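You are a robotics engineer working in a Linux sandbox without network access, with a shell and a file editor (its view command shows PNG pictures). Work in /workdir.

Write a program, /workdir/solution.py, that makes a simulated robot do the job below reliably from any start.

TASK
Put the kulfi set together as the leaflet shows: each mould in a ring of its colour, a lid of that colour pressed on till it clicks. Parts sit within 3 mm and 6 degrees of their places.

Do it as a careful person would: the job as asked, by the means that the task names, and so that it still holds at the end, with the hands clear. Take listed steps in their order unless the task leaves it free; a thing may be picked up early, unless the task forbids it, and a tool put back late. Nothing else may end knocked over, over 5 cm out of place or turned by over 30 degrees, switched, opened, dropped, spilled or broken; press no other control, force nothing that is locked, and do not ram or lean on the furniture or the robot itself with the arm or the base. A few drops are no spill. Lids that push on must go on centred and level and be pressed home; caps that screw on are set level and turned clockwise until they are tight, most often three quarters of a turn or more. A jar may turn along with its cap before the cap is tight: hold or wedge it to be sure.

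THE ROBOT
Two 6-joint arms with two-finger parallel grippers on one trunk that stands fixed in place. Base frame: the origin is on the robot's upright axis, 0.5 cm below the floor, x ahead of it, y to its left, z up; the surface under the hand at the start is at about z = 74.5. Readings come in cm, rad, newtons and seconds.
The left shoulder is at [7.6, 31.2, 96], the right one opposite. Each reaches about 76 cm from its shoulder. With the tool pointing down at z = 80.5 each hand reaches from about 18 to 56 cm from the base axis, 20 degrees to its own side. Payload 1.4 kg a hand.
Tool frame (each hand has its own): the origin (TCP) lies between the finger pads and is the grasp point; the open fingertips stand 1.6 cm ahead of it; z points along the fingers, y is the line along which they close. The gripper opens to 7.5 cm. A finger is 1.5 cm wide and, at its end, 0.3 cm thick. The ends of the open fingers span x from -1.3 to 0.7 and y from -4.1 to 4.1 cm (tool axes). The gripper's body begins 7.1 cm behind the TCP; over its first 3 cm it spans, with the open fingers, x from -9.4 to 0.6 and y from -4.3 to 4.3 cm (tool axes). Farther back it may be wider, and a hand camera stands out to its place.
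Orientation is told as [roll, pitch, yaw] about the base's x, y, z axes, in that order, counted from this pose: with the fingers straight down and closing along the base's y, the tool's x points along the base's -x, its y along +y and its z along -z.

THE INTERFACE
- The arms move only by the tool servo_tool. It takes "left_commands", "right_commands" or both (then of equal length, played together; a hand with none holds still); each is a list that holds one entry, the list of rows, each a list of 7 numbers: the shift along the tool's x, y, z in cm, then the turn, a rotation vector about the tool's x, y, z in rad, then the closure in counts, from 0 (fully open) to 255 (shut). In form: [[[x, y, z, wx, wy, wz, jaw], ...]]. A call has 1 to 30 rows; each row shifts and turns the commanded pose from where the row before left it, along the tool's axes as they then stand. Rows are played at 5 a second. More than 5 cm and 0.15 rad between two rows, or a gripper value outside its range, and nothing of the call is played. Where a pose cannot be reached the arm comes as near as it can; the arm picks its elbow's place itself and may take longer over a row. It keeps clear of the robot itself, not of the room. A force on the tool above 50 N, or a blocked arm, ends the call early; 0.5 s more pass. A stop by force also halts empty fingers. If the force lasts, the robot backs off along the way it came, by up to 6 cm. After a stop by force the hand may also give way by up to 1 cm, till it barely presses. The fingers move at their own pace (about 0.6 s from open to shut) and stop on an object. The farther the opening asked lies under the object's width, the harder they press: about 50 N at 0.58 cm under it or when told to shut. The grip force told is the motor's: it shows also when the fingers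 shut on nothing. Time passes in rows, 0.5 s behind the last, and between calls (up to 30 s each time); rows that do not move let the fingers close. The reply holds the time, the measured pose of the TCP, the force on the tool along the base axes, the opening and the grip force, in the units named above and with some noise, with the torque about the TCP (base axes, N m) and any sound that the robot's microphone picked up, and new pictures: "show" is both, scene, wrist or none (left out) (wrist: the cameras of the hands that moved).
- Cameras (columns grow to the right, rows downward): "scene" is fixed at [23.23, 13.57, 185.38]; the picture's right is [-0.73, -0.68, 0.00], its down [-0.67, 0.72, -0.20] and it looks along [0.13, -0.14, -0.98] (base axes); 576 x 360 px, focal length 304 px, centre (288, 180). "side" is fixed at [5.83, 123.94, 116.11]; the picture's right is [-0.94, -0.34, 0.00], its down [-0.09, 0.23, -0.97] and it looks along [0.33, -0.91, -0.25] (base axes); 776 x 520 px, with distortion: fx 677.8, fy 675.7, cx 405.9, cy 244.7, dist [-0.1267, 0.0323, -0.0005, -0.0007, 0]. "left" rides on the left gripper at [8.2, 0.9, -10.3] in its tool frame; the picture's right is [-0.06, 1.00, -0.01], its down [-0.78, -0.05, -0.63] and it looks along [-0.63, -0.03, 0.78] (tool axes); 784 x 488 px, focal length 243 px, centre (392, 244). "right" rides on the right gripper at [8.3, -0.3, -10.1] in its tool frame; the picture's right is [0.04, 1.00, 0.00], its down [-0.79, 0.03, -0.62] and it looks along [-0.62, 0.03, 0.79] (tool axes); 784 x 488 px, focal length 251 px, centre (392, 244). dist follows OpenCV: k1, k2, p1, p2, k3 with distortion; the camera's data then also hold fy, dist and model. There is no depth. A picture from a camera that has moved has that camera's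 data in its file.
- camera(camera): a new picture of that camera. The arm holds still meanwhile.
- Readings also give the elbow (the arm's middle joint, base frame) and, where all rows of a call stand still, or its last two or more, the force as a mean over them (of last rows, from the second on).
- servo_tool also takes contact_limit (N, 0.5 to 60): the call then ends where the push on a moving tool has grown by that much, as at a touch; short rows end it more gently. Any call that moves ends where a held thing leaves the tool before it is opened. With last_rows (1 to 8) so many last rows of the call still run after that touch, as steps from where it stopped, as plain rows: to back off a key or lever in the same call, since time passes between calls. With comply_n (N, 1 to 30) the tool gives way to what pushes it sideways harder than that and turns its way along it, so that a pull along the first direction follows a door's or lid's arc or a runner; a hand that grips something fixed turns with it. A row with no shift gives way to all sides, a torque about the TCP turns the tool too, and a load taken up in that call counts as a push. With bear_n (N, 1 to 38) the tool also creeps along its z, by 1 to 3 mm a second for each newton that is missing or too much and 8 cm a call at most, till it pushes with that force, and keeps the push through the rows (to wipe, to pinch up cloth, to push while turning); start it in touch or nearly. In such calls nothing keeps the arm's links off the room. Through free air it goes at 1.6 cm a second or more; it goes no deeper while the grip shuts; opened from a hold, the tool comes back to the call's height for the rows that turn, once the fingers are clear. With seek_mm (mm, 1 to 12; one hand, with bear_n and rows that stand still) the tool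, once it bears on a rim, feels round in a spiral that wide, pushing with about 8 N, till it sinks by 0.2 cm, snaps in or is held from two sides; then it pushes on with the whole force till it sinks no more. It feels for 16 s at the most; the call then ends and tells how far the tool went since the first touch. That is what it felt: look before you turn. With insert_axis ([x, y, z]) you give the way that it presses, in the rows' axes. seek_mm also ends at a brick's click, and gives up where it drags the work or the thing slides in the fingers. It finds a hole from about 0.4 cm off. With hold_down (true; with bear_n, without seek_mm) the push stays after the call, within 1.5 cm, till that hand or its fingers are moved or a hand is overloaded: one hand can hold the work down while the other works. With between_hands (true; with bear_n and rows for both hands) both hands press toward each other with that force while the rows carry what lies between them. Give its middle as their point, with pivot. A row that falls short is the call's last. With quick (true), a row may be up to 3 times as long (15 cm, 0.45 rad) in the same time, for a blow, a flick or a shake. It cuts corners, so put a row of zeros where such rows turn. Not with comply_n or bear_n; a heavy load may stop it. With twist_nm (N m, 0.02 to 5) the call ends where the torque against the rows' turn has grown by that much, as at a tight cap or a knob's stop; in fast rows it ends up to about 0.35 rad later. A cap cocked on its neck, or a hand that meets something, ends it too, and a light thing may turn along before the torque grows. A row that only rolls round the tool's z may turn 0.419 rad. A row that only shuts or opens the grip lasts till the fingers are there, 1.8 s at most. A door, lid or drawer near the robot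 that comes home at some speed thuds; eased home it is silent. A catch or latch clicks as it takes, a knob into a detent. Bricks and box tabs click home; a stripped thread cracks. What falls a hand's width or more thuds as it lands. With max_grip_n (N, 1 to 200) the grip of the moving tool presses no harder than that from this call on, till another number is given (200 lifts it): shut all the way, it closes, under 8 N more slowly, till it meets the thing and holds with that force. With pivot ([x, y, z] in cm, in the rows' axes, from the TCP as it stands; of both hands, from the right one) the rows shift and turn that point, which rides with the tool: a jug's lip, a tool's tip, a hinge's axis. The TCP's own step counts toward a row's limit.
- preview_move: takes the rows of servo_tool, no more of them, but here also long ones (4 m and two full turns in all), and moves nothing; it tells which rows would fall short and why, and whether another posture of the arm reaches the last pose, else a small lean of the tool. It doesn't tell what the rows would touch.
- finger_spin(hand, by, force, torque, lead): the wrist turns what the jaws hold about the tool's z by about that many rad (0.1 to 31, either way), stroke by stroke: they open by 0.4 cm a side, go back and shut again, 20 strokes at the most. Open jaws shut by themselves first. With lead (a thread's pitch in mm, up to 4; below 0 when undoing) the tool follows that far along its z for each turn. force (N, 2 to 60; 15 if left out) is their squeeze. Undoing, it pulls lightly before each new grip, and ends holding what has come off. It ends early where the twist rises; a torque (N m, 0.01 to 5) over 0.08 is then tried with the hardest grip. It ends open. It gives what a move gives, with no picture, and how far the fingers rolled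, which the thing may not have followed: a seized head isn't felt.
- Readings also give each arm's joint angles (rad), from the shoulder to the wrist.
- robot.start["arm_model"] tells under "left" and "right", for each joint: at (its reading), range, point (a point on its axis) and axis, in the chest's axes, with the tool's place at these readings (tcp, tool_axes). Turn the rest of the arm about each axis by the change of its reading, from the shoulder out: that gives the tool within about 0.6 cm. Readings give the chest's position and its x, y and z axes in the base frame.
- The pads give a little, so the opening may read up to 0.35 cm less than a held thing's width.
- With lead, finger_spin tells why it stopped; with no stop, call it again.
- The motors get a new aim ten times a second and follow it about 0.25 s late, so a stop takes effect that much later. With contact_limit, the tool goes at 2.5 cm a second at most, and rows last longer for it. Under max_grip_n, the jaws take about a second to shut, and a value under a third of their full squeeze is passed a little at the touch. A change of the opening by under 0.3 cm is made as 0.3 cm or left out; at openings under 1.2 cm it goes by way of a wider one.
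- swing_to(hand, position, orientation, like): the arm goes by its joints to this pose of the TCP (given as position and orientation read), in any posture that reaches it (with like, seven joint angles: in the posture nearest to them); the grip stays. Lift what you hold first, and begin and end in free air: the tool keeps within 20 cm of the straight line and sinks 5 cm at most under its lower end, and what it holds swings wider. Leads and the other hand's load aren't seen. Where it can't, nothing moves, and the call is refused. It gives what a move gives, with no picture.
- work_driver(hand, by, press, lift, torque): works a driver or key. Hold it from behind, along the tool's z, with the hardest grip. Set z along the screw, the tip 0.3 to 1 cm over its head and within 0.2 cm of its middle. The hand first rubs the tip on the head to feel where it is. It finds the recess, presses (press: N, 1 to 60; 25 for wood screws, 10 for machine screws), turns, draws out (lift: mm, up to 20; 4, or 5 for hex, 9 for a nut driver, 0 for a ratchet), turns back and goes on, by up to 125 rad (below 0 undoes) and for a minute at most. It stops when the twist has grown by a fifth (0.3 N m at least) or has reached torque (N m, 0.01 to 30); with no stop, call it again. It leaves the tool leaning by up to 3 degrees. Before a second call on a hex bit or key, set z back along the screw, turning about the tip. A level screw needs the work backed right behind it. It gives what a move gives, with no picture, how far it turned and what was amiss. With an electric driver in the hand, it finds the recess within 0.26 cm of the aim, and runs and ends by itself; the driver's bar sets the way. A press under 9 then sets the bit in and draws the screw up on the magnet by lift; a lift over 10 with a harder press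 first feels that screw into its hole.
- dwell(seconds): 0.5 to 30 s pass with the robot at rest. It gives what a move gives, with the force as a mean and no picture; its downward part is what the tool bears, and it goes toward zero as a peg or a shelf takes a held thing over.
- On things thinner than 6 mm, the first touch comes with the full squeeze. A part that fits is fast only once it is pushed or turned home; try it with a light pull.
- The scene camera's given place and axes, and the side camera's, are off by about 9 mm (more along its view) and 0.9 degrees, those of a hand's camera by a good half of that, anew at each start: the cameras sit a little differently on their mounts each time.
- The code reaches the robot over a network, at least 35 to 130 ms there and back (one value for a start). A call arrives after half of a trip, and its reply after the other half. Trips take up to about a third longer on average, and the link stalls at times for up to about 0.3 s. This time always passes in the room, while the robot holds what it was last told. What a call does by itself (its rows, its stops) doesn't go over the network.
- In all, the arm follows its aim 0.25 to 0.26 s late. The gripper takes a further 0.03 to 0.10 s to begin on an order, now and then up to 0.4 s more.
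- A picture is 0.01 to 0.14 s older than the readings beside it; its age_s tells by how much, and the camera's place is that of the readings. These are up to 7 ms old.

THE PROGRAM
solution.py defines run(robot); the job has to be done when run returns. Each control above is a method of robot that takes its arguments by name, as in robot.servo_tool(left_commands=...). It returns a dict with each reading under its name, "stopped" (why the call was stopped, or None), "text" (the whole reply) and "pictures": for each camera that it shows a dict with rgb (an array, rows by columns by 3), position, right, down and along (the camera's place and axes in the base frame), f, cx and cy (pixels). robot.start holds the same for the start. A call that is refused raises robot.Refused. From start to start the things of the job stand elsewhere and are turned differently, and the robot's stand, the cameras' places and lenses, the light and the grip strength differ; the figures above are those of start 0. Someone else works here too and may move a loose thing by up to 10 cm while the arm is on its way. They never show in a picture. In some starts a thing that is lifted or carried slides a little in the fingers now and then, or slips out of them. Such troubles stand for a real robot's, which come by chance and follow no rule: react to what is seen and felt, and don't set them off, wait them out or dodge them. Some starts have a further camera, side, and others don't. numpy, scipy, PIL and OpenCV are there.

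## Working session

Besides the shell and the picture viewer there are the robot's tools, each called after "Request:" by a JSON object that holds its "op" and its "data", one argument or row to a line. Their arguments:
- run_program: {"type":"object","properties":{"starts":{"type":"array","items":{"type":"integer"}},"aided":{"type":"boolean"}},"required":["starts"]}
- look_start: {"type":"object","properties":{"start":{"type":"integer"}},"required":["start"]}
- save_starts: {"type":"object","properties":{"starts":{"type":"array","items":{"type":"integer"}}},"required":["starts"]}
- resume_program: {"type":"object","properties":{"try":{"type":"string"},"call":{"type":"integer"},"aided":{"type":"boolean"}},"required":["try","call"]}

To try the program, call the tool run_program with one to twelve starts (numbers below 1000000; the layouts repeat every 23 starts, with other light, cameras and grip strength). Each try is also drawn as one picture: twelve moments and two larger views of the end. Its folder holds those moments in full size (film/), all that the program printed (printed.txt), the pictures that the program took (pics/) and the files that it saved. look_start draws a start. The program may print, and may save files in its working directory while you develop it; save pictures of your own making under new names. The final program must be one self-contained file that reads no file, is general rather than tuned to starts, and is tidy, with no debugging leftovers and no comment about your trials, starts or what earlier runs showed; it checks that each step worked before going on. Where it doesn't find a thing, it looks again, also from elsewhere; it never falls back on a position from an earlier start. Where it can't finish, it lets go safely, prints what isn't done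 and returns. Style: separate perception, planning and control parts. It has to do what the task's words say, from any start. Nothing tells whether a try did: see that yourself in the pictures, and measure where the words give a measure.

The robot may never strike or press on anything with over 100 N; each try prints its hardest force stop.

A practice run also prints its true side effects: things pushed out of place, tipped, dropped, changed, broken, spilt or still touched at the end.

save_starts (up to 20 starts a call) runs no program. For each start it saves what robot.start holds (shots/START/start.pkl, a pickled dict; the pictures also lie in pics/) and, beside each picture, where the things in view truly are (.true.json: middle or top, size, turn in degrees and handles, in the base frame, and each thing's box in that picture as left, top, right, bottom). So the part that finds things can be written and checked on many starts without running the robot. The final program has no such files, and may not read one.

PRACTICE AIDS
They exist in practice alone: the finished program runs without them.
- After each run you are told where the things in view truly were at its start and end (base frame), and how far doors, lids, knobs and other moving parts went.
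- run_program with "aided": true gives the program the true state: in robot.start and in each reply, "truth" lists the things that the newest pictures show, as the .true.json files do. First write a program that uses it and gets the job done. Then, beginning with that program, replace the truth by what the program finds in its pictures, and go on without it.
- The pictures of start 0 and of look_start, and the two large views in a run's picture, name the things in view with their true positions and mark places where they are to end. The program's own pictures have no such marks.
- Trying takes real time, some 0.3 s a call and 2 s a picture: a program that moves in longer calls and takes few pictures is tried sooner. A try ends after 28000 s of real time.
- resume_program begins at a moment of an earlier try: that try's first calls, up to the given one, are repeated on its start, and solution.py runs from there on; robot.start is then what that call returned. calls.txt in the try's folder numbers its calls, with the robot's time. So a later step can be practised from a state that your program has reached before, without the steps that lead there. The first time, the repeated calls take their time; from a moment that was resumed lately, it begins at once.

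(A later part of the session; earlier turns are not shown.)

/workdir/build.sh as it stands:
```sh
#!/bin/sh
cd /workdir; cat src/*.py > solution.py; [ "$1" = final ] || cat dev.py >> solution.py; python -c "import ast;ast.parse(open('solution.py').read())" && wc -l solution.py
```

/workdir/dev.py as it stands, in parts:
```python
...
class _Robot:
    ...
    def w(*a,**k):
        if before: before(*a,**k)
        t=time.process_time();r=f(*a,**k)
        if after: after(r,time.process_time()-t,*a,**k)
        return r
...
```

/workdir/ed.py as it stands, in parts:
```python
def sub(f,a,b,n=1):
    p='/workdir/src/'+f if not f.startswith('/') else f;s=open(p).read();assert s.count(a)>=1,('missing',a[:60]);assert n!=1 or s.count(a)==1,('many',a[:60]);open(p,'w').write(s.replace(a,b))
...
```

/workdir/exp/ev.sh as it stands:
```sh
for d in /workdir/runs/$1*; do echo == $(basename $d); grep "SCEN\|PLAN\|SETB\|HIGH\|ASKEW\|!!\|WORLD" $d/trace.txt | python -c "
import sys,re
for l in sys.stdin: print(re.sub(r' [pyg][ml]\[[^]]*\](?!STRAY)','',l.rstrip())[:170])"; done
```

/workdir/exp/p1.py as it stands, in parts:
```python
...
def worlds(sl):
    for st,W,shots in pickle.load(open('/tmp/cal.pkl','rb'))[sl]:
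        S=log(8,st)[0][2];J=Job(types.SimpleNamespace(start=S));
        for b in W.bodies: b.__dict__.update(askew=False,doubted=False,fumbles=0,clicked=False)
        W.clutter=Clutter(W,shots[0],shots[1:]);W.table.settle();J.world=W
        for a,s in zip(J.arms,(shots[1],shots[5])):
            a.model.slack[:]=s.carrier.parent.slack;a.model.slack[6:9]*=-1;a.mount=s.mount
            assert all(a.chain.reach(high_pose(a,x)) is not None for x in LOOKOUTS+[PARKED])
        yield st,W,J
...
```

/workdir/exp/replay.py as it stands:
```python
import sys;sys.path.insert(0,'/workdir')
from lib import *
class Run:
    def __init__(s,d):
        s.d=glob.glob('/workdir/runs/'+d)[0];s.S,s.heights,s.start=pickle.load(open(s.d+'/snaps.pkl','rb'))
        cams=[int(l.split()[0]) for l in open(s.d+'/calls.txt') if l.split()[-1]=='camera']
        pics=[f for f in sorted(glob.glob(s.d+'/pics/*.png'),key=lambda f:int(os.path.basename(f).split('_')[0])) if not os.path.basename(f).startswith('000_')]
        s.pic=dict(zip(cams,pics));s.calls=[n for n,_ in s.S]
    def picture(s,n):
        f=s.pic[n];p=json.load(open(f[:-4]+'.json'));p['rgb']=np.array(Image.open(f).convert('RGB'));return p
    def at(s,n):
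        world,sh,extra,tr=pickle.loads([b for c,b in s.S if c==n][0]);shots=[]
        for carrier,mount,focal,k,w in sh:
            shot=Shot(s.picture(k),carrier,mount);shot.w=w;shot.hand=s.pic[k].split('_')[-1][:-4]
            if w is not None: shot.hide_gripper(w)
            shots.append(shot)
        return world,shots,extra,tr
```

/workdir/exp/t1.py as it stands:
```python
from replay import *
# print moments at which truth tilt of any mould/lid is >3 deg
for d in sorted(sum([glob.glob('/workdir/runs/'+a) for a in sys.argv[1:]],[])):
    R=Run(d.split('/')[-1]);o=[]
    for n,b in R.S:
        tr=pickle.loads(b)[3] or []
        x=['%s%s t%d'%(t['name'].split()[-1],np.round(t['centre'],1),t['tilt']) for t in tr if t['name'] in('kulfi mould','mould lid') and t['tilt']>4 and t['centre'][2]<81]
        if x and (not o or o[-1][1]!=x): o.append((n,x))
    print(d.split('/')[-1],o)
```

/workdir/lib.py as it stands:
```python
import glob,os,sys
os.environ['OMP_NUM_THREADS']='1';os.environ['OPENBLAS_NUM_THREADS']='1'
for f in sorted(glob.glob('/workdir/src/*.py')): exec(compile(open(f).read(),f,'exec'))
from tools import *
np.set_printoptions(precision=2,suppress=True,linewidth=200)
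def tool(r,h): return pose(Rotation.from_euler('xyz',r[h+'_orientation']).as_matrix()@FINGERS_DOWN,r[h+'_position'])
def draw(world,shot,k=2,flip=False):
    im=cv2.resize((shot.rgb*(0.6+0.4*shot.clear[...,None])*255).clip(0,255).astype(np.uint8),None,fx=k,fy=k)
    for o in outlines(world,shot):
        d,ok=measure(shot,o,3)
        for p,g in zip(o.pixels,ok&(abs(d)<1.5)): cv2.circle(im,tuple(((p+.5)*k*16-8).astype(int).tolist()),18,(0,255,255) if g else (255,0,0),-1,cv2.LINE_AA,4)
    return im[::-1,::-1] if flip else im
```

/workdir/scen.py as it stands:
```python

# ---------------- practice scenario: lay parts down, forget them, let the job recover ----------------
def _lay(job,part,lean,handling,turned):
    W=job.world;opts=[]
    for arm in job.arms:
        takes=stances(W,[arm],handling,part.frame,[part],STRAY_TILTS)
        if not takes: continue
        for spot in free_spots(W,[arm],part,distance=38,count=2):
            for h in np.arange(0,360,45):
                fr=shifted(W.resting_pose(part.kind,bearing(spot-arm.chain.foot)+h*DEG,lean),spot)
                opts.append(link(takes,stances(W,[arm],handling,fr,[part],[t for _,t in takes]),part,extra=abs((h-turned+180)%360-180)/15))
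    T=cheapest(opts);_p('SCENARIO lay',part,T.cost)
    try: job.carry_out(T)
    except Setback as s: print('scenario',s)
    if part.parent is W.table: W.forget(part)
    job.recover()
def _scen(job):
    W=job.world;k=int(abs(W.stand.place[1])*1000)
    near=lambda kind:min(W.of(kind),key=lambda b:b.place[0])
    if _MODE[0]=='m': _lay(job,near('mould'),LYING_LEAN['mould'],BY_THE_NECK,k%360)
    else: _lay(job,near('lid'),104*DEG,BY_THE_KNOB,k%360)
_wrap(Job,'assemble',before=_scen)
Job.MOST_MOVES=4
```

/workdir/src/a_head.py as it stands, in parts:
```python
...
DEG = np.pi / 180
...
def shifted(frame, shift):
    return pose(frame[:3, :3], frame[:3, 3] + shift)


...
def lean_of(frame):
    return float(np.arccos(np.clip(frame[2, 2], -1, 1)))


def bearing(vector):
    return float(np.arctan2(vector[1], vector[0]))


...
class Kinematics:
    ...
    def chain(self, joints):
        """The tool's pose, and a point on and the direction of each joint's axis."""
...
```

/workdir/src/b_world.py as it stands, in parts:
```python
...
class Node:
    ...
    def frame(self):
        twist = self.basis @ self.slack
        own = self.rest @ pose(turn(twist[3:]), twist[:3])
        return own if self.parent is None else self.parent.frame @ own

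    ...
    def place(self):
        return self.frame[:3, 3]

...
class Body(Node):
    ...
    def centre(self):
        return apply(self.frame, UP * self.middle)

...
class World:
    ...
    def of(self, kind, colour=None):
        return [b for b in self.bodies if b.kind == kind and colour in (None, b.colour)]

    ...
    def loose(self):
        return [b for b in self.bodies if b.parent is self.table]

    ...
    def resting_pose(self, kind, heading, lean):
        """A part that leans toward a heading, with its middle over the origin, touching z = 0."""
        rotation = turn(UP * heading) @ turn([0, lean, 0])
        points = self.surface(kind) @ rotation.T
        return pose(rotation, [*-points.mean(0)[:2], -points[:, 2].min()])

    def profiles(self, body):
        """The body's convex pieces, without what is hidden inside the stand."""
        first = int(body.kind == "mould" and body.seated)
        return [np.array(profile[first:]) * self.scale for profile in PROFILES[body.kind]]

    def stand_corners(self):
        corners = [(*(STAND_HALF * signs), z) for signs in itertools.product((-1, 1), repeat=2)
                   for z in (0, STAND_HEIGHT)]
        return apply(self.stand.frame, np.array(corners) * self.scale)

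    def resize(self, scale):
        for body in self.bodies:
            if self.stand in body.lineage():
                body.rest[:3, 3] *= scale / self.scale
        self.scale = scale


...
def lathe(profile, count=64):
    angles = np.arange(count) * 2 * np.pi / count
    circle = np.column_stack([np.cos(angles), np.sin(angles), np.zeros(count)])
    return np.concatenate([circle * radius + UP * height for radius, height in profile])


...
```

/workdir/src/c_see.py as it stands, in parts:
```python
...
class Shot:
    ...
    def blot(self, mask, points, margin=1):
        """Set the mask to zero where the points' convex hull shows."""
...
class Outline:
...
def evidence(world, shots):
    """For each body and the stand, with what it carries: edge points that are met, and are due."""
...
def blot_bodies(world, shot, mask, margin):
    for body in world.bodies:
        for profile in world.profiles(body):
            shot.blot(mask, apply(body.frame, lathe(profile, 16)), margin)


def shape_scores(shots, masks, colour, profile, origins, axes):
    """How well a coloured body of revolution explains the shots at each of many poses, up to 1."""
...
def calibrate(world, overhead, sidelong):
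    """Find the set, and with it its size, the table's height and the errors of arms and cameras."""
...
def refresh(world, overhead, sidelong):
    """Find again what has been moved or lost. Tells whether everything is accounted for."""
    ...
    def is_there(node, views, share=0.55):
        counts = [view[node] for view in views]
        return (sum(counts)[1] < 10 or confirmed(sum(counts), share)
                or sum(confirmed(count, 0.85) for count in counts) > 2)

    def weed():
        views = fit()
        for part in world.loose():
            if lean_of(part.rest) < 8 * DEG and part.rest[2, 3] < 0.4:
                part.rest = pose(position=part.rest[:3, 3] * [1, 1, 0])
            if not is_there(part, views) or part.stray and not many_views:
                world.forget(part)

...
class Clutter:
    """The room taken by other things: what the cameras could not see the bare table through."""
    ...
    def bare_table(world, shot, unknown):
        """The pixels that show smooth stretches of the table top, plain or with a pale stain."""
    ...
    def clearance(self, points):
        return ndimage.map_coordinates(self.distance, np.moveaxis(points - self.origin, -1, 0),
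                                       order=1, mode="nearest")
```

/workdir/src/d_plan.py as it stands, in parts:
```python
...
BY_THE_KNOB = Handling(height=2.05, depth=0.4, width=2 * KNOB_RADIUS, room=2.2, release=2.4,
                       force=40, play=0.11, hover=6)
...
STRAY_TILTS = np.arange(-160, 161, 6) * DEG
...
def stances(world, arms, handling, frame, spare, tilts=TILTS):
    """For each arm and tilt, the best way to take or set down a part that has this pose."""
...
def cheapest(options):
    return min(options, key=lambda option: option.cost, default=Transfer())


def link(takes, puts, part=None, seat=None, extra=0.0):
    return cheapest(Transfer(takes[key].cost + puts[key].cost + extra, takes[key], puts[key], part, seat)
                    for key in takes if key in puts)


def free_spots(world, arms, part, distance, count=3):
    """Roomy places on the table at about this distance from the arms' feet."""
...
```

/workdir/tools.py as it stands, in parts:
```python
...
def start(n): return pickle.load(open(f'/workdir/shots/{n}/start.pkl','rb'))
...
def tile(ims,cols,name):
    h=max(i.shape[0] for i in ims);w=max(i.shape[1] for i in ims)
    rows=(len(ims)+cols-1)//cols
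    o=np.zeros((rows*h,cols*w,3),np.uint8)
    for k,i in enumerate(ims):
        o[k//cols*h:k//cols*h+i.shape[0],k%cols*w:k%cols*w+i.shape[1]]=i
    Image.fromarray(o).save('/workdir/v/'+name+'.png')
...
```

```bash
cd /workdir/exp; cat > e7.py <<'EOF'
from replay import *
import lib
f=lib.find_parts
def fp(w,s,**k):
    r=f(w,s,**k)
    for b in r: print('   found',k,b,b.place,round(lean_of(b.rest)/DEG),shape_scores(s,[x.clear for x in s],b.colour,w.profiles(b)[0],b.frame[None,:3,3],b.frame[:3,2]));keep.append(b)
    return r
lib.find_parts=fp
for a in sys.argv[1:]:
    d,n=a.split(':');R=Run(d);W,shots,_,tr=R.at(int(n));keep=[];print(a,refresh(W,shots[0],shots[1:]),[(b.place,round(lean_of(b.rest)/DEG),b in W.bodies and [evidence(W,[s])[b].tolist() for s in shots]) for b in keep])
EOF
python e7.py 017_start19:29 017_start19:38 017_start3:29 017_start3:38 017_start20:29 016_start14:77 016_start14:86
```

```text
   found {'toppled': True} pink lid [76.71 11.78 77.22] 137 [0.5]
017_start19:29 False [(array([76.38, 11.67, 77.57]), 136, False)]
   found {'toppled': True} pink lid [35.   47.   74.77] 0 [0.61]
017_start19:38 True [(array([34.98, 47.27, 74.77]), 0, [[5.0, 14.0], [0.0, 0.0], [41.0, 41.0], [0.0, 0.0], [5.0, 5.0], [23.0, 25.0]])]
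017_start3:29 False []
   found {'toppled': True} green lid [44.5  48.   74.75] 0 [0.96]
017_start3:38 True [(array([44.58, 48.12, 74.75]), 0, [[20.0, 22.0], [34.0, 34.0], [24.0, 25.0], [45.0, 45.0], [32.0, 33.0], [28.0, 29.0]])]
   found {'toppled': True} yellow lid [ 39.5 -32.5  74.5] 0 [0.73]
017_start20:29 True [(array([ 39.42, -32.69,  74.5 ]), 0, [[19.0, 19.0], [20.0, 21.0]])]
   found {'toppled': True} pink mould [27.28 -0.22 76.09] 83 [0.74]
016_start14:77 False [(array([27.53, -0.67, 76.24]), 84, False)]
   found {'toppled': True} pink mould [27.28 -0.72 76.09] 83 [0.82]
016_start14:86 True [(array([27.53, -0.7 , 76.14]), 83, [[32.0, 32.0], [72.0, 76.0], [68.0, 68.0], [0.0, 0.0], [73.0, 76.0], [0.0, 0.0]])]
```

```bash
cd /workdir; python - <<'EOF'
from ed import *
sub('c_see.py','''            if not is_there(part, views) or part.stray and not many_views:
''','''            unlikely = part.stray or world.clutter.clearance(part.centre[None])[0] < 0
            if not is_there(part, views) or unlikely and not many_views:
''')
sub('/workdir/scen.py','104*DEG','86*DEG')
sub('/workdir/scen.py','MOST_MOVES=4','MOST_MOVES=3')
sub('/workdir/exp/replay.py','''        return world,shots''','''        if s.heights is not None:
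            c=world.clutter=Clutter.__new__(Clutter);c.heights=s.heights;c.origin=np.array([*c.AREA[0],world.level])
            if not hasattr(s,'dist'): t=np.arange(45)<s.heights[...,None];s.dist=ndimage.distance_transform_edt(~t)-ndimage.distance_transform_edt(t)
            c.distance=s.dist
        return world,shots''')
EOF
cd exp; cat > p3.py <<'EOF'
from p1 import *
for st,W,job in worlds(slice(0,3)):
  for lean in (80,86,92):
    part=min(W.of('lid'),key=lambda b:b.place[0]);opts=[];handling=BY_THE_KNOB
    for arm in job.arms:
        takes=stances(W,[arm],handling,part.frame,[part],STRAY_TILTS)
        if not takes: continue
        for spot in free_spots(W,[arm],part,distance=38,count=2):
            for h in np.arange(0,360,45):
                fr=shifted(W.resting_pose(part.kind,bearing(spot-arm.chain.foot)+h*DEG,lean*DEG),spot)
                opts.append(link(takes,stances(W,[arm],handling,fr,[part],[t for _,t in takes]),part))
    T=cheapest(opts);print(st,lean,T.cost,T.take and (T.take.tilt/DEG,T.take.cost,T.put.cost))
EOF
python p3.py
```

```text
Traceback (most recent call last):
  File "/workdir/exp/p3.py", line 6, in <module>
    takes=stances(W,[arm],handling,part.frame,[part],STRAY_TILTS)
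  File "/workdir/src/d_plan.py", line 164, in stances
    cost = awkwardness(grip[:3, :3], outward) + sum(alike(grip, bad) for bad in world.mishaps)
                                                                                ^^^^^^^^^^^^^
AttributeError: 'World' object has no attribute 'mishaps'
```

```bash
cd /workdir/exp; sed -i 's/J.world=W/J.world=W;W.mishaps=[]/' p1.py; python p3.py
```

```text
1 80 8.326799901063545 (np.float64(-28.0), np.float64(5.638358618513434), np.float64(2.6884412825501105))
1 86 10.227659983333634 (np.float64(-40.0), np.float64(8.848068146598939), np.float64(1.3795918367346962))
1 92 13.803311405545962 (np.float64(-40.0), np.float64(8.848068146598939), np.float64(4.955243258947023))
5 80 7.7256739732930235 (np.float64(-34.0), np.float64(6.346082136558329), np.float64(1.379591836734694))
5 86 9.473444192491808 (np.float64(-40.0), np.float64(8.093852355757116), np.float64(1.3795918367346924))
5 92 16.27675510613114 (np.float64(-40.0), np.float64(8.093852355757116), np.float64(8.182902750374025))
8 80 10.104858242376963 (np.float64(50.0), np.float64(2.9128759129727824), np.float64(7.19198232940418))
8 86 11.403994446563932 (np.float64(50.0), np.float64(2.9128759129727824), np.float64(8.491118533591148))
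8 92 13.107203869121733 (np.float64(50.0), np.float64(2.9128759129727824), np.float64(10.194327956148951))
```

```bash
cd /workdir; sed -i 's/86\*DEG/92*DEG/' scen.py; ./build.sh; cat scen.py >> solution.py; echo "_MODE='l'" >> solution.py
```

```text
1896 solution.py
```

Request:
{"op": "run_program", "data": {
  "starts": [19,20,22],
  "aided": true
}}

```text
start 19: the program ran to its end; ended at 355 s after 231 calls; force stops 0; side effects: none; picture: runs/018_start19/film.png
truly, at the start (base frame, cm): kulfi stand middle [49.2, 11.0, 76.8], turned -43.0 degrees; kulfi mould middle [56.7, -10.8, 78.9], turned 60.0 degrees; kulfi mould middle [55.5, 35.1, 78.9], turned 61.0 degrees; kulfi mould middle [62.9, -8.4, 78.9], turned 114.0 degrees; kulfi mould middle [42.3, 31.2, 78.9], turned 122.0 degrees; kulfi mould middle [58.5, 43.0, 78.9], turned 77.0 degrees; kulfi mould middle [45.0, -13.8, 78.9], turned 110.0 degrees; mould lid middle [49.9, 52.3, 76.0], turned 115.0 degrees; mould lid middle [67.9, -21.1, 76.0], turned 106.0 degrees; mould lid middle [34.5, 47.8, 76.0], turned 89.0 degrees; mould lid middle [41.9, -24.8, 76.0], turned 94.0 degrees; mould lid middle [47.8, -7.3, 76.0], turned 111.0 degrees; mould lid middle [46.3, 41.3, 76.0], turned 109.0 degrees; canister middle [16.2, 59.0, 82.8], turned 22.0 degrees
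truly, at the end (base frame, cm): kulfi stand middle [49.2, 11.0, 76.8], turned -43.0 degrees; kulfi mould middle [42.0, 13.1, 79.6], turned 89.0 degrees; kulfi mould middle [46.6, 18.1, 79.6], turned 39.0 degrees; kulfi mould middle [62.9, -8.4, 78.9], turned 114.0 degrees; kulfi mould middle [42.3, 31.2, 78.9], turned 122.0 degrees; kulfi mould middle [58.5, 43.0, 78.9], turned 77.0 degrees; kulfi mould middle [45.0, -13.8, 78.9], turned 110.0 degrees; mould lid middle [49.9, 52.3, 76.0], turned 115.0 degrees; mould lid middle [67.9, -21.1, 76.0], turned 106.0 degrees; mould lid middle [38.7, -41.0, 76.0], turned -51.0 degrees; mould lid middle [41.9, -24.8, 76.0], turned 94.0 degrees; mould lid middle [47.8, -7.3, 76.0], turned 111.0 degrees; mould lid middle [46.3, 41.3, 76.0], turned 109.0 degrees; canister middle [16.2, 59.0, 82.8], turned 22.0 degrees
scenario the pink lid is not where it was
Not done: a pink mould is not home on its ring.
Not done: a pink mould is not home on its ring.
Not done: a green mould is not home on its ring.
Not done: a green mould is not home on its ring.
Not done: a yellow lid is not home on its mould.
Not done: a yellow lid is not home on its mould.
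calls 230 cpu 74

start 20: the program ran to its end; ended at 372 s after 225 calls; force stops 0; side effects: none; picture: runs/018_start20/film.png
truly, at the start (base frame, cm): kulfi stand middle [48.9, 4.4, 77.1], turned -45.0 degrees; kulfi mould middle [57.9, -16.2, 79.4], turned 121.0 degrees; kulfi mould middle [49.9, 25.1, 79.4], turned 87.0 degrees; kulfi mould middle [39.8, -24.1, 79.4], turned 116.0 degrees; kulfi mould middle [61.8, 24.4, 79.4], turned 70.0 degrees; kulfi mould middle [47.9, -23.3, 79.4], turned 107.0 degrees; kulfi mould middle [60.8, 30.8, 79.4], turned 116.0 degrees; mould lid middle [70.0, -21.5, 76.2], turned 114.0 degrees; mould lid middle [50.8, -13.8, 76.2], turned 86.0 degrees; mould lid middle [50.5, 32.8, 76.2], turned 103.0 degrees; mould lid middle [65.5, 41.7, 76.2], turned 116.0 degrees; mould lid middle [42.5, 38.5, 76.2], turned 121.0 degrees; mould lid middle [39.9, -32.8, 76.2], turned 76.0 degrees; dark green bottle middle [40.8, 59.9, 87.3], turned 81.0 degrees; pepper mill middle [53.1, -44.3, 83.8], turned -80.0 degrees; canister middle [59.5, 60.8, 83.0], turned -137.0 degrees
truly, at the end (base frame, cm): kulfi stand middle [48.9, 4.4, 77.1], turned -45.0 degrees; kulfi mould middle [57.9, -16.2, 79.4], turned 121.0 degrees; kulfi mould middle [46.4, 12.2, 80.2], turned 68.0 degrees; kulfi mould middle [39.8, -24.1, 79.4], turned 116.0 degrees; kulfi mould middle [61.8, 24.4, 79.4], turned 70.0 degrees; kulfi mould middle [47.9, -23.3, 79.4], turned 107.0 degrees; kulfi mould middle [60.8, 30.8, 79.4], turned 116.0 degrees; mould lid middle [70.0, -21.5, 76.2], turned 114.0 degrees; mould lid middle [50.8, -13.8, 76.2], turned 86.0 degrees; mould lid middle [50.5, 32.8, 76.2], turned 103.0 degrees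; mould lid middle [65.5, 41.7, 76.2], turned 116.0 degrees; mould lid middle [42.5, 38.5, 76.2], turned 121.0 degrees; mould lid middle [30.8, -4.0, 76.2], turned -29.0 degrees; dark green bottle middle [40.8, 59.9, 87.3], turned 81.0 degrees
scenario the yellow lid is not where it was
Not done: a pink mould is not home on its ring.
Not done: a green mould is not home on its ring.
Not done: a green mould is not home on its ring.
Not done: a yellow mould is not home on its ring.
Not done: a yellow mould is not home on its ring.
Not done: a pink lid is not home on its mould.
calls 224 cpu 145

start 22: the program ran to its end; ended at 326 s after 223 calls; force stops 0; side effects: none; picture: runs/018_start22/film.png
truly, at the start (base frame, cm): kulfi stand middle [51.6, 13.2, 76.5], turned -67.0 degrees; kulfi mould middle [52.5, -8.3, 78.6], turned 78.0 degrees; kulfi mould middle [56.4, -17.7, 78.6], turned 104.0 degrees; kulfi mould middle [59.2, 28.5, 78.6], turned 115.0 degrees; kulfi mould middle [65.3, 33.1, 78.6], turned 91.0 degrees; kulfi mould middle [46.6, -15.6, 78.6], turned 99.0 degrees; kulfi mould middle [46.4, 28.5, 78.6], turned 101.0 degrees; mould lid middle [42.3, -23.8, 75.7], turned 43.0 degrees; mould lid middle [34.0, 34.6, 75.7], turned 73.0 degrees; mould lid middle [67.3, -30.3, 75.7], turned 51.0 degrees; mould lid middle [43.3, -4.4, 75.7], turned 133.0 degrees; mould lid middle [54.4, 45.3, 75.7], turned 79.0 degrees; mould lid middle [35.1, 27.7, 75.7], turned 69.0 degrees; kitchen roll middle [39.3, 55.3, 85.9], turned 154.0 degrees
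truly, at the end (base frame, cm): kulfi stand middle [51.6, 13.2, 76.5], turned -67.0 degrees; kulfi mould middle [52.1, 20.6, 79.2], turned 107.0 degrees; kulfi mould middle [46.0, 18.1, 79.2], turned 140.0 degrees; kulfi mould middle [59.2, 28.5, 78.6], turned 115.0 degrees; kulfi mould middle [65.3, 33.1, 78.6], turned 91.0 degrees; kulfi mould middle [46.6, -15.6, 78.6], turned 99.0 degrees; kulfi mould middle [46.4, 28.5, 78.6], turned 101.0 degrees; mould lid middle [42.3, -23.8, 75.7], turned 43.0 degrees; mould lid middle [30.5, 6.0, 75.7], turned 2.0 degrees; mould lid middle [67.3, -30.3, 75.7], turned 51.0 degrees; mould lid middle [43.3, -4.4, 75.7], turned 133.0 degrees; mould lid middle [54.4, 45.3, 75.7], turned 79.0 degrees; mould lid middle [35.1, 27.7, 75.7], turned 69.0 degrees; kitchen roll middle [39.4, 55.3, 85.9], turned 155.0 degrees
scenario the yellow lid is not where it was
Not done: a green mould is not home on its ring.
Not done: a green mould is not home on its ring.
Not done: a pink mould is not home on its ring.
Not done: a pink mould is not home on its ring.
Not done: a yellow lid is not home on its mould.
Not done: a yellow lid is not home on its mould.
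calls 222 cpu 79
```

```bash
cd /workdir; sh exp/ev.sh 018; cd exp; python t1.py '018*' | cut -c1-900
```

```text
== 018_start19
  25 WORLD True 2.4s s 0.9743 z 74.77 stand [49.36 10.45] -43.7 []
  26 SCENARIO lay pink lid 23.105390810570565
  69 SETBACK the pink lid is not where it was
  73 WORLD False 1.3s s 0.9743 z 74.77 stand [49.35 10.46] -43.6 [('lid', 'pink')]
  82 WORLD True 3.5s s 0.9743 z 74.77 stand [49.34 10.43] -43.6 pl[34.   3.6]STRAY z2.6 l136 h-136 []
  82 PLAN 55.2s pink lid [34.03  3.59] right t-88 h44 c2.7 -> right t-88 h39 c7.2 TABLE [ 38.72 -41.41] lean 52 c16.0
 127     glide [ 0.06  0.09 -0.48  0.75 -1.91 -0.5 ] HIGH
 130 PLAN 0.8s yellow mould [55.86 34.4 ] left t20 h5 c0.0 -> left t20 h-17 c0.0  c0.0
 180 PLAN 0.7s yellow mould [ 56.56 -11.36] right t26 h20 c0.1 -> right t26 h50 c0.4  c0.4
== 018_start20
  25 WORLD True 2.5s s 1.0609 z 74.53 stand [48.17  4.65] -45.1 []
  26 SCENARIO lay yellow lid 19.210730930491913
  67 SETBACK the yellow lid is not where it was
  71 WORLD False 1.4s s 1.0609 z 74.53 stand [48.17  4.64] -45.1 [('lid', 'yellow')]
  80 WORLD True 3.8s s 1.0609 z 74.53 stand [48.18  4.65] -45.1 yl[34.4 -7. ]STRAY z3.1 l179 h161 []
  80 PLAN 65.5s yellow lid [34.35 -7.04] right t-136 h280 c1.1 -> right t-136 h28 c0.7 TABLE [ 36.78 -13.58] lean 137 c19.8
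 125 PLAN 62.1s yellow lid [ 36.78 -13.65] right t-88 h29 c1.6 -> right t-88 h105 c7.2 TABLE [29.74 -5.02] lean 52 c14.9
 171 PLAN 0.9s pink mould [48.96 25.4 ] left t20 h-6 c0.0 -> left t20 h-24 c0.0  c0.0
== 018_start22
  25 WORLD True 2.3s s 0.9478 z 74.32 stand [51.33 13.2 ] -66.5 []
  26 SCENARIO lay yellow lid 12.305528450205022
  68 SETBACK the yellow lid is not where it was
  72 WORLD False 1.1s s 0.9478 z 74.32 stand [51.33 13.21] -66.6 [('lid', 'yellow')]
  81 WORLD True 3.2s s 0.9478 z 74.32 stand [51.33 13.21] -66.6 yl[35.9  7.1]STRAY z2.4 l136 h177 []
  81 PLAN 61.7s yellow lid [35.9   7.08] left t-88 h357 c3.5 -> left t-88 h15 c7.5 TABLE [30.88  6.24] lean 52 c17.0
 123 PLAN 1.0s yellow mould [52.38 -8.17] left t32 h-39 c0.7 -> left t32 h-12 c0.3  c1.0
 169 PLAN 0.6s yellow mould [ 56.3  -17.49] right t42 h14 c1.0 -> right t42 h50 c1.0  c2.0
018_start19 [(58, ['lid[33.8  4.4 78.9] t94']), (69, ['lid[33.2  3.2 76.1] t137']), (118, ['lid[ 38.7 -41.7  79. ] t52'])]
018_start20 [(57, ['lid[35.1 -4.3 79.2] t89']), (67, ['lid[35.1 -7.2 76.3] t180']), (71, ['lid[35.1 -7.2 76.2] t180']), (113, ['lid[ 36.7 -14.5  78.4] t137']), (125, ['lid[ 36.6 -14.3  76.4] t137']), (159, ['lid[30.9 -6.3 79.6] t52'])]
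018_start22 [(58, ['lid[36.1  8.1 78.5] t92']), (68, ['lid[35.1  7.2 75.8] t137']), (114, ['lid[30.   6.2 78.9] t52'])]
```

```bash
cd /workdir/exp; cat > t2.py <<'EOF'
from replay import *
# when did things that are not being handled move?
for d in sorted(sum([glob.glob('/workdir/runs/'+a) for a in sys.argv[1:]],[])):
    R=Run(d.split('/')[-1]);last={};o=[]
    E=[(9999,json.load(open(d+'/end.json')))] if os.path.exists(d+'/end.json') else []
    for n,tr in [(n,pickle.loads(b)[3] or []) for n,b in R.S]+E:
        for t in tr:
            if t['name'] in('kulfi mould','mould lid'): continue
            v=np.r_[t['centre'],t.get('turn',t.get('yaw',0))/10]
            if t['name'] in last and abs(v-last[t['name']][1]).max()>(.25 if 'stand' in t['name'] else .04): o.append('%s %d-%d %s'%(t['name'],last[t['name']][0],n,v-last[t['name']][1]))
            last[t['name']]=(n,v)
    print(d.split('/')[-1],o)
EOF
python t2.py '014*' '015*' '016*' '017*' '018*'; python - <<'EOF'
from replay import *
R=Run('018_start22');print([t for t in pickle.loads(R.S[1][1])[3] if 'roll' in t['name']])
EOF
awk '$1>=26 && $1<=60' ../runs/018_start22/trace.txt | cut -c1-120 | awk 'NR<8 || NR>24'
```

```text
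014_start15 ['kulfi stand 276-290 [-0.3 -0.2  0.  -0.1]', 'kulfi stand 381-394 [-0.4 -0.3  0.   0. ]', 'kulfi stand 517-536 [0.2 0.3 0.  0. ]']
014_start21 []
014_start6 []
014_start7 []
014_start8 ['kulfi stand 681-711 [-4.   3.4  0.  -1.4]']
014_start9 ['kulfi stand 520-537 [-0.3 -0.2  0.  -0.1]']
015_start12 []
015_start13 []
015_start21 []
015_start6 []
015_start8 []
015_start9 []
016_start14 []
016_start16 []
016_start17 []
016_start18 []
017_start19 []
017_start20 []
017_start22 []
017_start3 []
018_start19 []
018_start20 []
018_start22 ['kitchen roll 37-72 [0.1 0.  0.  0.1]']
[{'name': 'kitchen roll', 'centre': [39.3, 55.3, 85.9], 'size': [11.2, 11.2, 23.0], 'yaw': 154.0, 'tilt': 0, 'foot_top_z': [74.4, 97.4]}]
  26 SCENARIO lay yellow lid 12.305528450205022
  27       mv l 25 [34.09 35.25 83.09] lag [-0.19 -0.02  0.43] F [-1  0  1] w 3.6 dq 0.2 -0.6 0.2 0.7 0.6 0.1   
  28    track cam [-0.25 -0.41 -0.07  0.17 -0.36  0.49] tgt [33.59 34.28 74.32] 38/38 38/38
  29       mv l 2 [34.03 35.3  81.93] lag [ 0.11 -0.03  0.58] F [0 0 1] w 3.6 dq 0.4 -0.9 -0.2 0.7 0.6 0.2   
  30       mv l 1 [33.81 35.29 81.02] lag [ 0.08 -0.04  0.47] F [-1 -1  1] w 3.6 dq 0.3 -0.8 -0.1 0.6 0.5 0.3   
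  31       mv l 1 [33.78 35.29 80.44] lag [ 0.1  -0.05  0.47] F [0 0 1] w 3.6 dq 0.4 -0.8 -0.1 0.5 0.5 0.4   
  32       mv l 1 [33.72 35.36 80.  ] lag [0.07 0.   0.44] F [1 0 1] w 3.6 dq 0.3 -0.6 -0.1 0.6 0.5 0.3   
  48    track cam [ 0.01  0.07  0.08  0.34 -0.08  0.5 ] load [-1.29  0.01  2.86] -38.4 42/46 tilt 91.0 92
  49       mv l 2 [34.04  6.96 83.24] lag [-0.19 -0.08  0.25] F [ 0 -1  2] w 1.29 dq 0.1 -0.9 0.0 1.0 -0.6 0.3   
  50       mv l 1 [34.12  6.95 82.5 ] lag [-0.15 -0.09  0.31] F [0 0 1] w 1.29 dq 0.1 -0.9 -0.0 1.1 -0.6 0.3   
  51       mv l 1 [34.24  6.89 81.73] lag [-0.03 -0.16  0.2 ] F [0 0 1] w 1.29 dq -0.1 -0.6 -0.2 0.6 -0.6 0.2   
  52       mv l 1 [34.17  6.89 81.39] lag [-0.02 -0.2   0.3 ] F [0 0 1] w 1.29 dq -0.0 -0.7 -0.4 1.1 -0.6 0.1   
  53       mv l 1 [34.13  6.95 81.  ] lag [-0.02 -0.18  0.25] F [0 0 1] w 1.29 dq -0.0 -0.7 -0.4 1.0 -0.7 0.1   
  54       mv l 1 [34.07  6.94 80.78] lag [-0.07 -0.2   0.28] F [-1  0  1] w 1.29 dq 0.1 -0.7 -0.3 1.2 -0.7 0.2   
  55       mv l 1 [34.06  6.99 80.5 ] lag [-0.11 -0.16  0.25] F [0 0 1] w 1.29 dq 0.0 -0.8 -0.2 1.2 -0.6 0.3   
  56       mv l 1 [34.11  6.96 80.37] lag [-0.09 -0.18  0.37] F [0 1 1] w 1.29 dq 0.0 -1.0 -0.2 1.2 -0.6 0.2   
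  57       mv l 1 [34.09  6.95 80.04] lag [-0.11 -0.19  0.29] F [ 0 -1  1] w 1.29 dq 0.0 -0.8 -0.3 1.3 -0.6 0.3   
  57     glide [ 0.02  0.01  0.2   0.08 -0.3   0.23] 
  58    track cam [-0.09 -0.02  0.31  0.1   0.05  0.45] load [-1.27  0.01  2.84] -38.7 45/46 tilt 91.8 92
  59       mv l 1 [34.06  6.89 79.46] lag [-0.02 -0.28  0.29] F [ 0 -1  2] w 1.29 dq 0.0 -0.8 -0.5 1.2 -0.7 0.1   
  60       mv l 1 [33.91  7.13 79.08] lag [-0.07 -0.11  0.32] F [0 0 0] w 1.29 dq -0.1 -1.0 -0.1 1.1 -0.7 0.0   
```

```bash
cd /workdir; awk '$1>=36 && $1<=48 || $1>=66 && $1<=72' runs/018_start22/trace.txt | cut -c1-130; cd exp; cat > h1.py <<'EOF'
from replay import *
# clutter maps with true things on top
ims=[]
for d in sorted(sum([glob.glob('/workdir/runs/'+a) for a in sys.argv[1:]],[])):
    R=Run(d.split('/')[-1]);k=3;im=cv2.resize(cv2.applyColorMap((R.heights*8).astype(np.uint8),cv2.COLORMAP_VIRIDIS)[...,::-1],None,fx=k,fy=k,interpolation=cv2.INTER_NEAREST).copy();seen={}
    for n,b in R.S:
        for t in pickle.loads(b)[3] or []:
            if t['name'] not in('kulfi mould','mould lid'): seen.setdefault(t['name'],t)
    for t in list(seen.values())+[t for t in pickle.loads(R.S[0][1])[3] or [] if t['name'] not in seen]:
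        c=(int((t['centre'][1]+80.5)*k),int((t['centre'][0]+.5)*k));cv2.circle(im,c,int(t['size'][0]/2*k),(255,0,0) if t['name'] in seen else (255,255,255),1)
        if t['name'] in seen: cv2.putText(im,'%.0f'%t['size'][2],(c[0]-8,c[1]+4),0,.4,(255,0,0))
    cv2.putText(im,d.split('/')[-1],(180,14),0,.5,(255,255,255));ims.append(im)
tile(ims,3,'a')
EOF
python h1.py 018_start22 '016*' 017_start3 018_start19 018_start20 015_start13
```

```text
  36       mv l 1 [33.61 35.26 78.96] lag [-0.08 -0.01  0.43] F [-2 -1  1] w 3.6 dq 0.2 -0.7 0.2 0.5 0.6 0.2   
  36     glide [ 0.12  0.06  0.09 -0.2   0.32  0.1 ] 
  37    track cam [-0.19 -0.42 -0.1   0.15 -0.34  0.38] tgt [33.53 34.26 74.32] 39/39 39/39
  38       mv l 1 [33.6  35.31 78.45] lag [-0.12 -0.01  0.57] F [-1 -1  0] w 3.6 dq 0.2 -1.2 0.5 0.5 0.5 0.3   
  39       mv l 1 [33.55 35.28 77.94] lag [-0.22 -0.05  0.55] F [-2 -2  1] w 3.6 dq 0.2 -0.9 0.5 0.7 0.6 0.2   
  40       mv l 1 [33.63 35.28 77.6 ] lag [-0.22 -0.08  0.56] F [-3 -1  2] w 3.6 dq 0.2 -1.1 0.7 0.7 0.6 0.2   
  41       mv l 1 [33.73 35.34 77.47] lag [-0.15 -0.05  0.68] F [-2 -2  0] w 3.6 dq 0.2 -1.1 0.4 0.8 0.5 0.3   
  42       mv l 1 [33.79 35.38 77.12] lag [-0.05 -0.    0.58] F [-2 -1  1] w 3.6 dq 0.2 -1.1 0.3 0.7 0.5 0.3   
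  43       mv l 1 [33.89 35.39 76.8 ] lag [0.12 0.04 0.51] F [0 0 0] w 3.6 dq 0.2 -1.1 0.1 0.4 0.5 0.3   
  43     glide [-0.22 -0.07  0.01 -0.44  0.62  0.04] 
  44       mv l 6 [33.9  35.38 76.8 ] lag [0.13 0.03 0.51] F [0 1 2] w 1.29 dq 0.2 -1.1 0.2 0.3 0.4 0.2   
  45       mv l 7 [33.45 35.24 81.45] lag [-0.32 -0.11 -0.84] F [-2 -2 -1] w 1.29 dq 0.1 0.9 0.8 -1.1 0.4 -0.1   
  46       mv l 30 [35.58  4.99 95.23] lag [ 1.38 -2.03 10.97] F [0 2 1] w 1.29 dq -0.1 -7.2 -21.6 30.9 -0.5 0.0   
  47       mv l 10 [34.08  6.94 84.55] lag [-0.12 -0.08  0.29] F [0 0 0] w 1.29 dq 0.2 -0.7 -0.1 1.0 -0.2 0.4   
  48    track cam [ 0.01  0.07  0.08  0.34 -0.08  0.5 ] load [-1.29  0.01  2.86] -38.4 42/46 tilt 91.0 92
  66       mv l 3 [34.05  6.87 78.18] lag [ 0.08 -0.3   0.72] F [ 0  0 -1] w 3.66 dq 0.1 -1.4 -0.1 0.8 -0.3 -0.1   
  67       mv l 8 [33.71  7.37 83.81] lag [-0.26  0.2  -0.65] F [ 1  0 -2] w 3.66 dq 0.0 0.7 0.5 -0.3 -0.4 0.2   
  68    track cam [-0.03  0.16  0.29  0.09  0.02  0.42] tgt [37.36  7.59 76.95] 6/74 6/74 REFUTED yellow lid [ 6. 74.]
  68 SETBACK the yellow lid is not where it was
  69       mv l 6 [33.86  7.34 88.85] lag [-0.11  0.17 -0.61] F [ 1 -1 -2] w 3.66 dq -0.2 0.7 0.4 -0.3 -0.5 0.1   
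  70       mv l 13 [ 29.73  25.97 106.52] lag [ 0.1   0.14 -0.48] F [ 0 -2 -1] w 3.66 dq -0.1 0.3 0.8 -0.5 0.3 -0.0   
  72 WORLD False 1.1s s 0.9478 z 74.32 stand [51.33 13.21] -66.6 pm[ 46.5 -15.4] yl[ 42.4 -23.7] gl[43.3 -4.4] pl[34.8 27.5] pm[46
```

View /workdir/v/a.png

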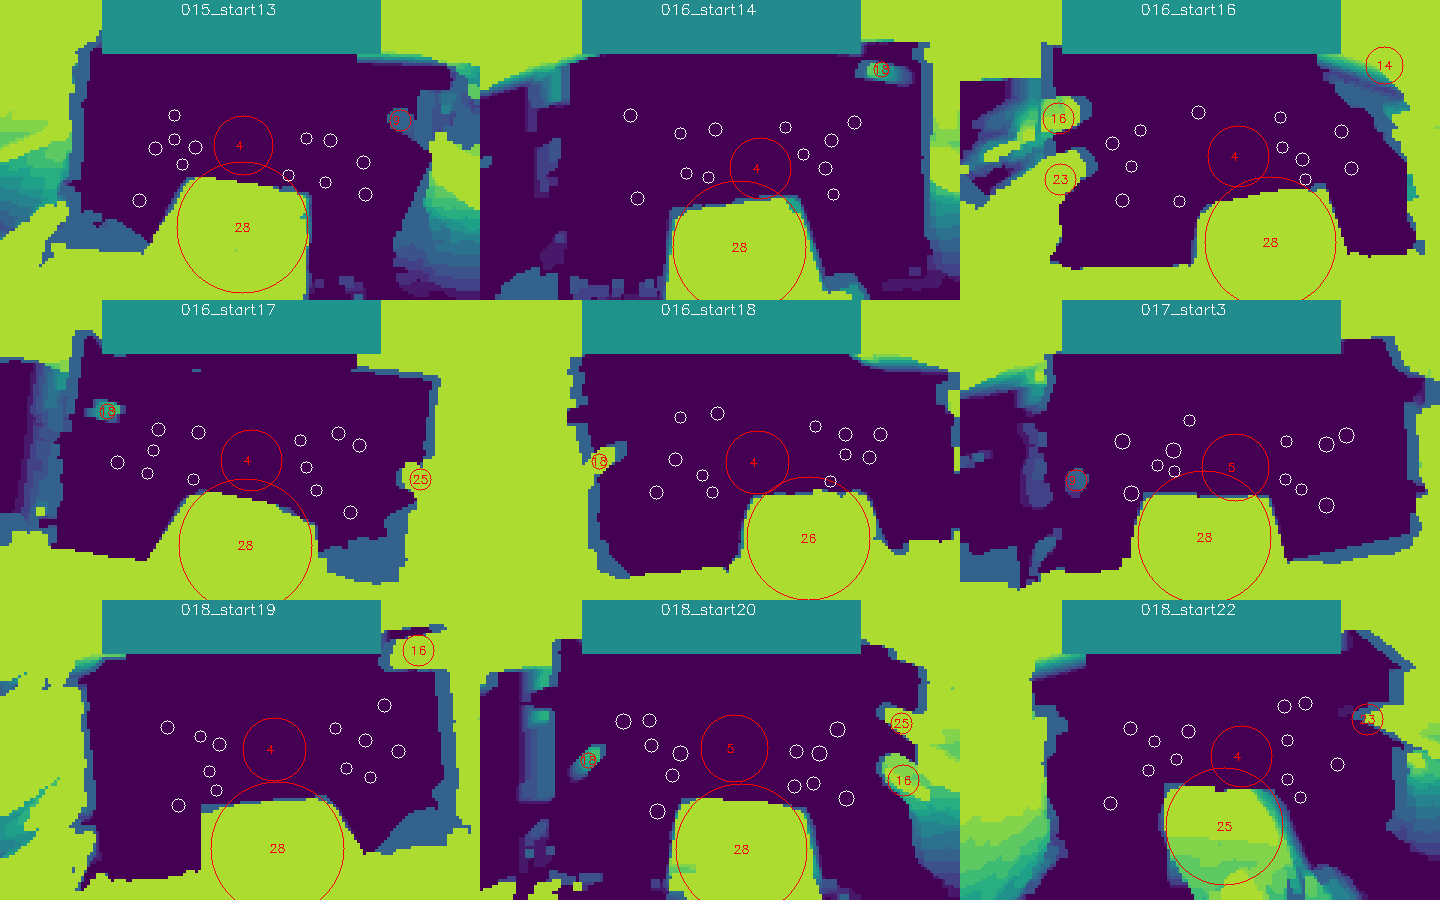

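```bash
cd /workdir/exp; cat > h2.py <<'EOF'
from replay import *
R=Run(sys.argv[1]);W,shots,_,tr=R.at(R.calls[0]);calibrate(W,shots[0],shots[1:]);ims=[]
for i in map(int,sys.argv[2:]):
    s=shots[i];u=np.ones_like(s.clear);blot_bodies(W,s,u,5);s.blot(u,W.stand_corners(),6);b=Clutter.bare_table(W,s,u)
    im=(s.rgb*255).clip(0,255).astype(np.uint8);cv2.drawContours(im,cv2.findContours((b*s.clear).astype(np.uint8),cv2.RETR_LIST,cv2.CHAIN_APPROX_NONE)[0],-1,(255,0,0),1);im[::6,::6][(b*s.clear)[::6,::6]>0]=(0,255,255)
    ims.append(im[::-1,::-1] if i else im)
tile(ims,2,'a')
EOF
python h2.py 018_start22 0 1 3 4
```

```text
(no output)
```

View /workdir/v/a.png

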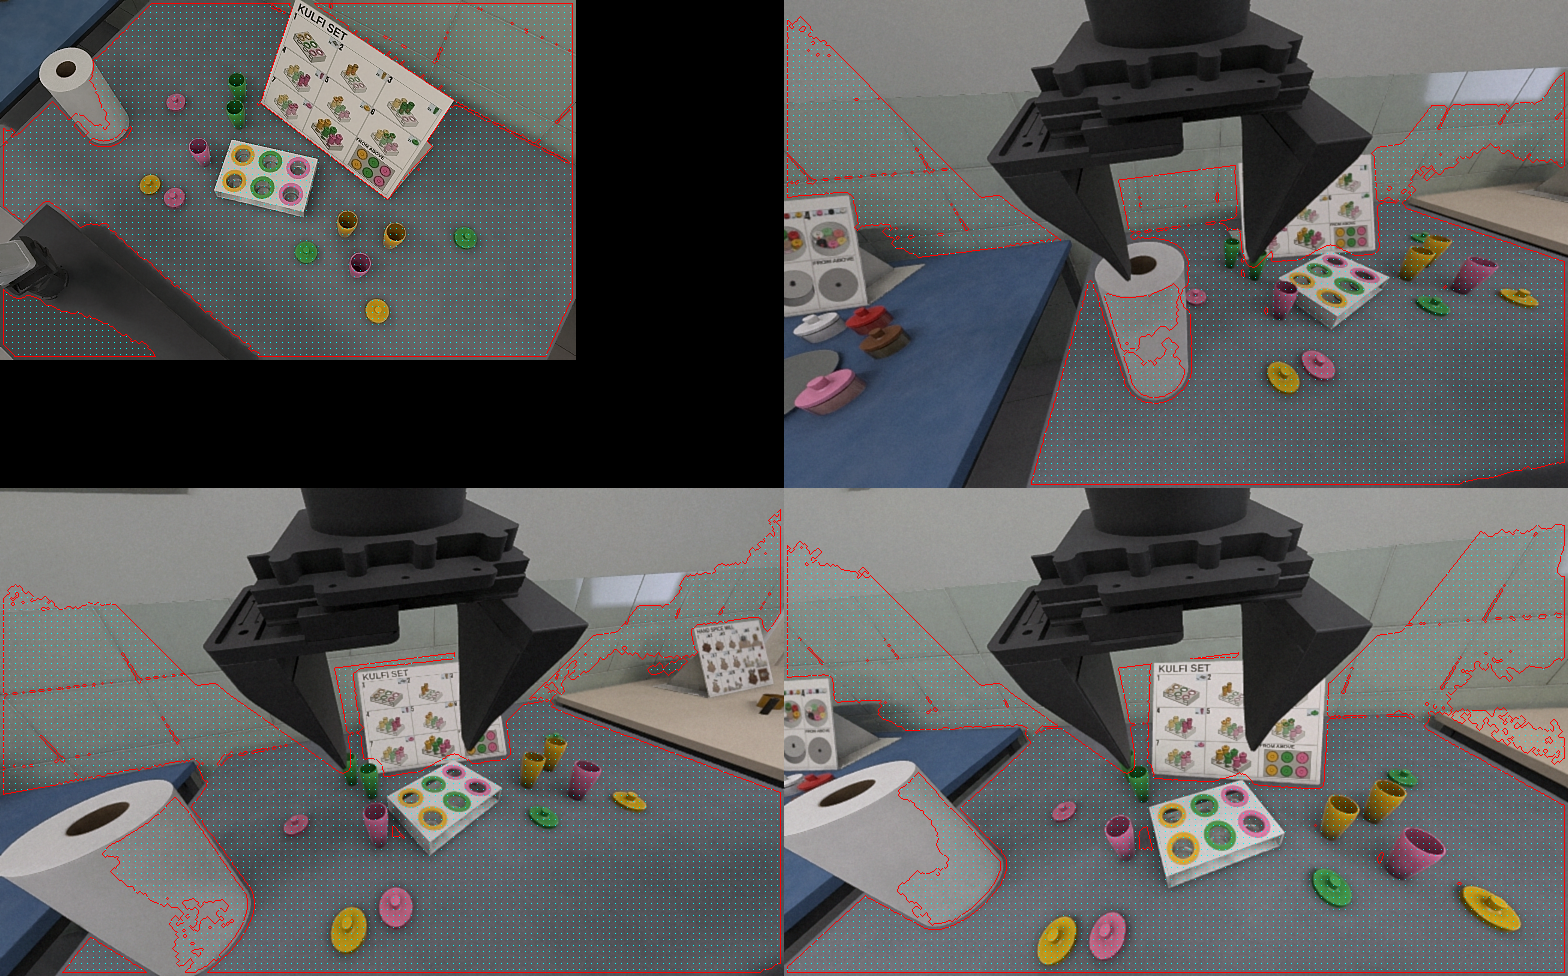

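```bash
cd /workdir/exp; cat > cc.py <<'EOF'
# cache calibrated surveys (light form) per start
from replay import *
os.makedirs('/tmp/sv',exist_ok=True)
for d in sorted(sum([glob.glob('/workdir/runs/'+a) for a in sys.argv[1:]],[])):
    st=int(d.split('start')[-1].split('_')[0]);f='/tmp/sv/%d.pkl'%st
    if os.path.exists(f) or not os.path.exists(d+'/end.json'): continue
    R=Run(d.split('/')[-1]);W,shots,_,tr=R.at(R.calls[0]);W.clutter=None;calibrate(W,shots[0],shots[1:]);seen={}
    for n,b in R.S:
        for t in pickle.loads(b)[3] or []:
            if 'kulfi' not in t['name'] and t['name']!='mould lid': seen.setdefault(t['name'],t)
    for t in R.start.get('truth',[]):
            if 'kulfi' not in t['name'] and t['name']!='mould lid': seen.setdefault(t['name'],t)
    stand=[t for t in R.start['truth'] if 'stand' in t['name']][0]
    for s in shots: s.likeness=s.light=s.lit=None
    pickle.dump((W,shots,list(seen.values()),W.stand.place[:2]-stand['centre'][:2],R.start),open(f,'wb'))
EOF
(python cc.py '018*' '017*' '016*' '013_start[245]' & python cc.py '015*' '014_start7' '014_start15'; wait); ls /tmp/sv
cat > h3.py <<'EOF'
from replay import *
ims=[];tot=[]
for f in sorted(glob.glob('/tmp/sv/*.pkl'),key=lambda f:int(f[8:-4])):
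    W,shots,things,off,_=pickle.load(open(f,'rb'));C=Clutter(W,shots[0],shots[1:]);o=[]
    k=2;im=cv2.resize(cv2.applyColorMap((C.heights*8).astype(np.uint8),cv2.COLORMAP_VIRIDIS)[...,::-1],None,fx=k,fy=k,interpolation=cv2.INTER_NEAREST).copy()
    for t in things:
        if t['size'][0]>25: continue
        h=t['size'][2];r=t['size'][0]/2;P=lathe([(r,2),(r,h*.6),(r*(.35 if 'bottle' in t['name'] or 'liquid' in t['name'] else 1),h)],12)+[*(t['centre'][:2]+off),W.level]
        o.append('%s %.1f'%(t['name'],C.clearance(P).max()));tot.append(max(0,C.clearance(P).max()))
        cv2.circle(im,(int((t['centre'][1]+80.5)*k),int((t['centre'][0]+.5)*k)),int(r*k),(255,0,0),1)
    for b in W.loose(): cv2.circle(im,(int((b.place[1]+80.5)*k),int((b.place[0]+.5)*k)),5,(255,255,255),1)
    cv2.putText(im,f[8:-4],(150,14),0,.5,(255,255,255));ims.append(im)
    print(f[8:-4],'taken',(C.heights[24:64,35:130]>0).sum(),'|',', '.join(o))
print(np.sum(np.square(tot)));tile(ims,5,'a')
EOF
python h3.py
```

```text
12.pkl
13.pkl
14.pkl
15.pkl
16.pkl
17.pkl
18.pkl
19.pkl
2.pkl
20.pkl
21.pkl
22.pkl
3.pkl
4.pkl
5.pkl
6.pkl
7.pkl
8.pkl
9.pkl
2 taken 38 | mill case 1.2, vacuum flask -0.9, tumbler 3.9
3 taken 51 | steel tumbler 2.2
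4 taken 223 | washing-up liquid 0.9, mill case 2.6
5 taken 125 | tumbler 7.8, mill case 3.8, steel tumbler 2.3
6 taken 42 | dark green bottle -0.3
7 taken 0 | kitchen roll 1.2
8 taken 302 | kitchen roll 0.7, water bottle 0.0, mill case -0.7
9 taken 56 | tumbler 4.4
12 taken 102 | 
13 taken 140 | steel tumbler 1.0
14 taken 12 | pepper mill 1.6
15 taken 238 | dark green bottle -0.5, canister 1.6, steel tumbler 3.4
16 taken 284 | mill case 1.1, canister 0.7, kitchen roll -0.5
17 taken 49 | pepper mill 1.9, dark green bottle -1.0
18 taken 157 | pepper mill 0.1
19 taken 0 | canister 1.3
20 taken 47 | dark green bottle 1.0, canister 0.2, pepper mill 1.4
21 taken 35 | washing-up liquid 1.1, tumbler 3.8
22 taken 70 | kitchen roll 5.4
203.1022184028448
```

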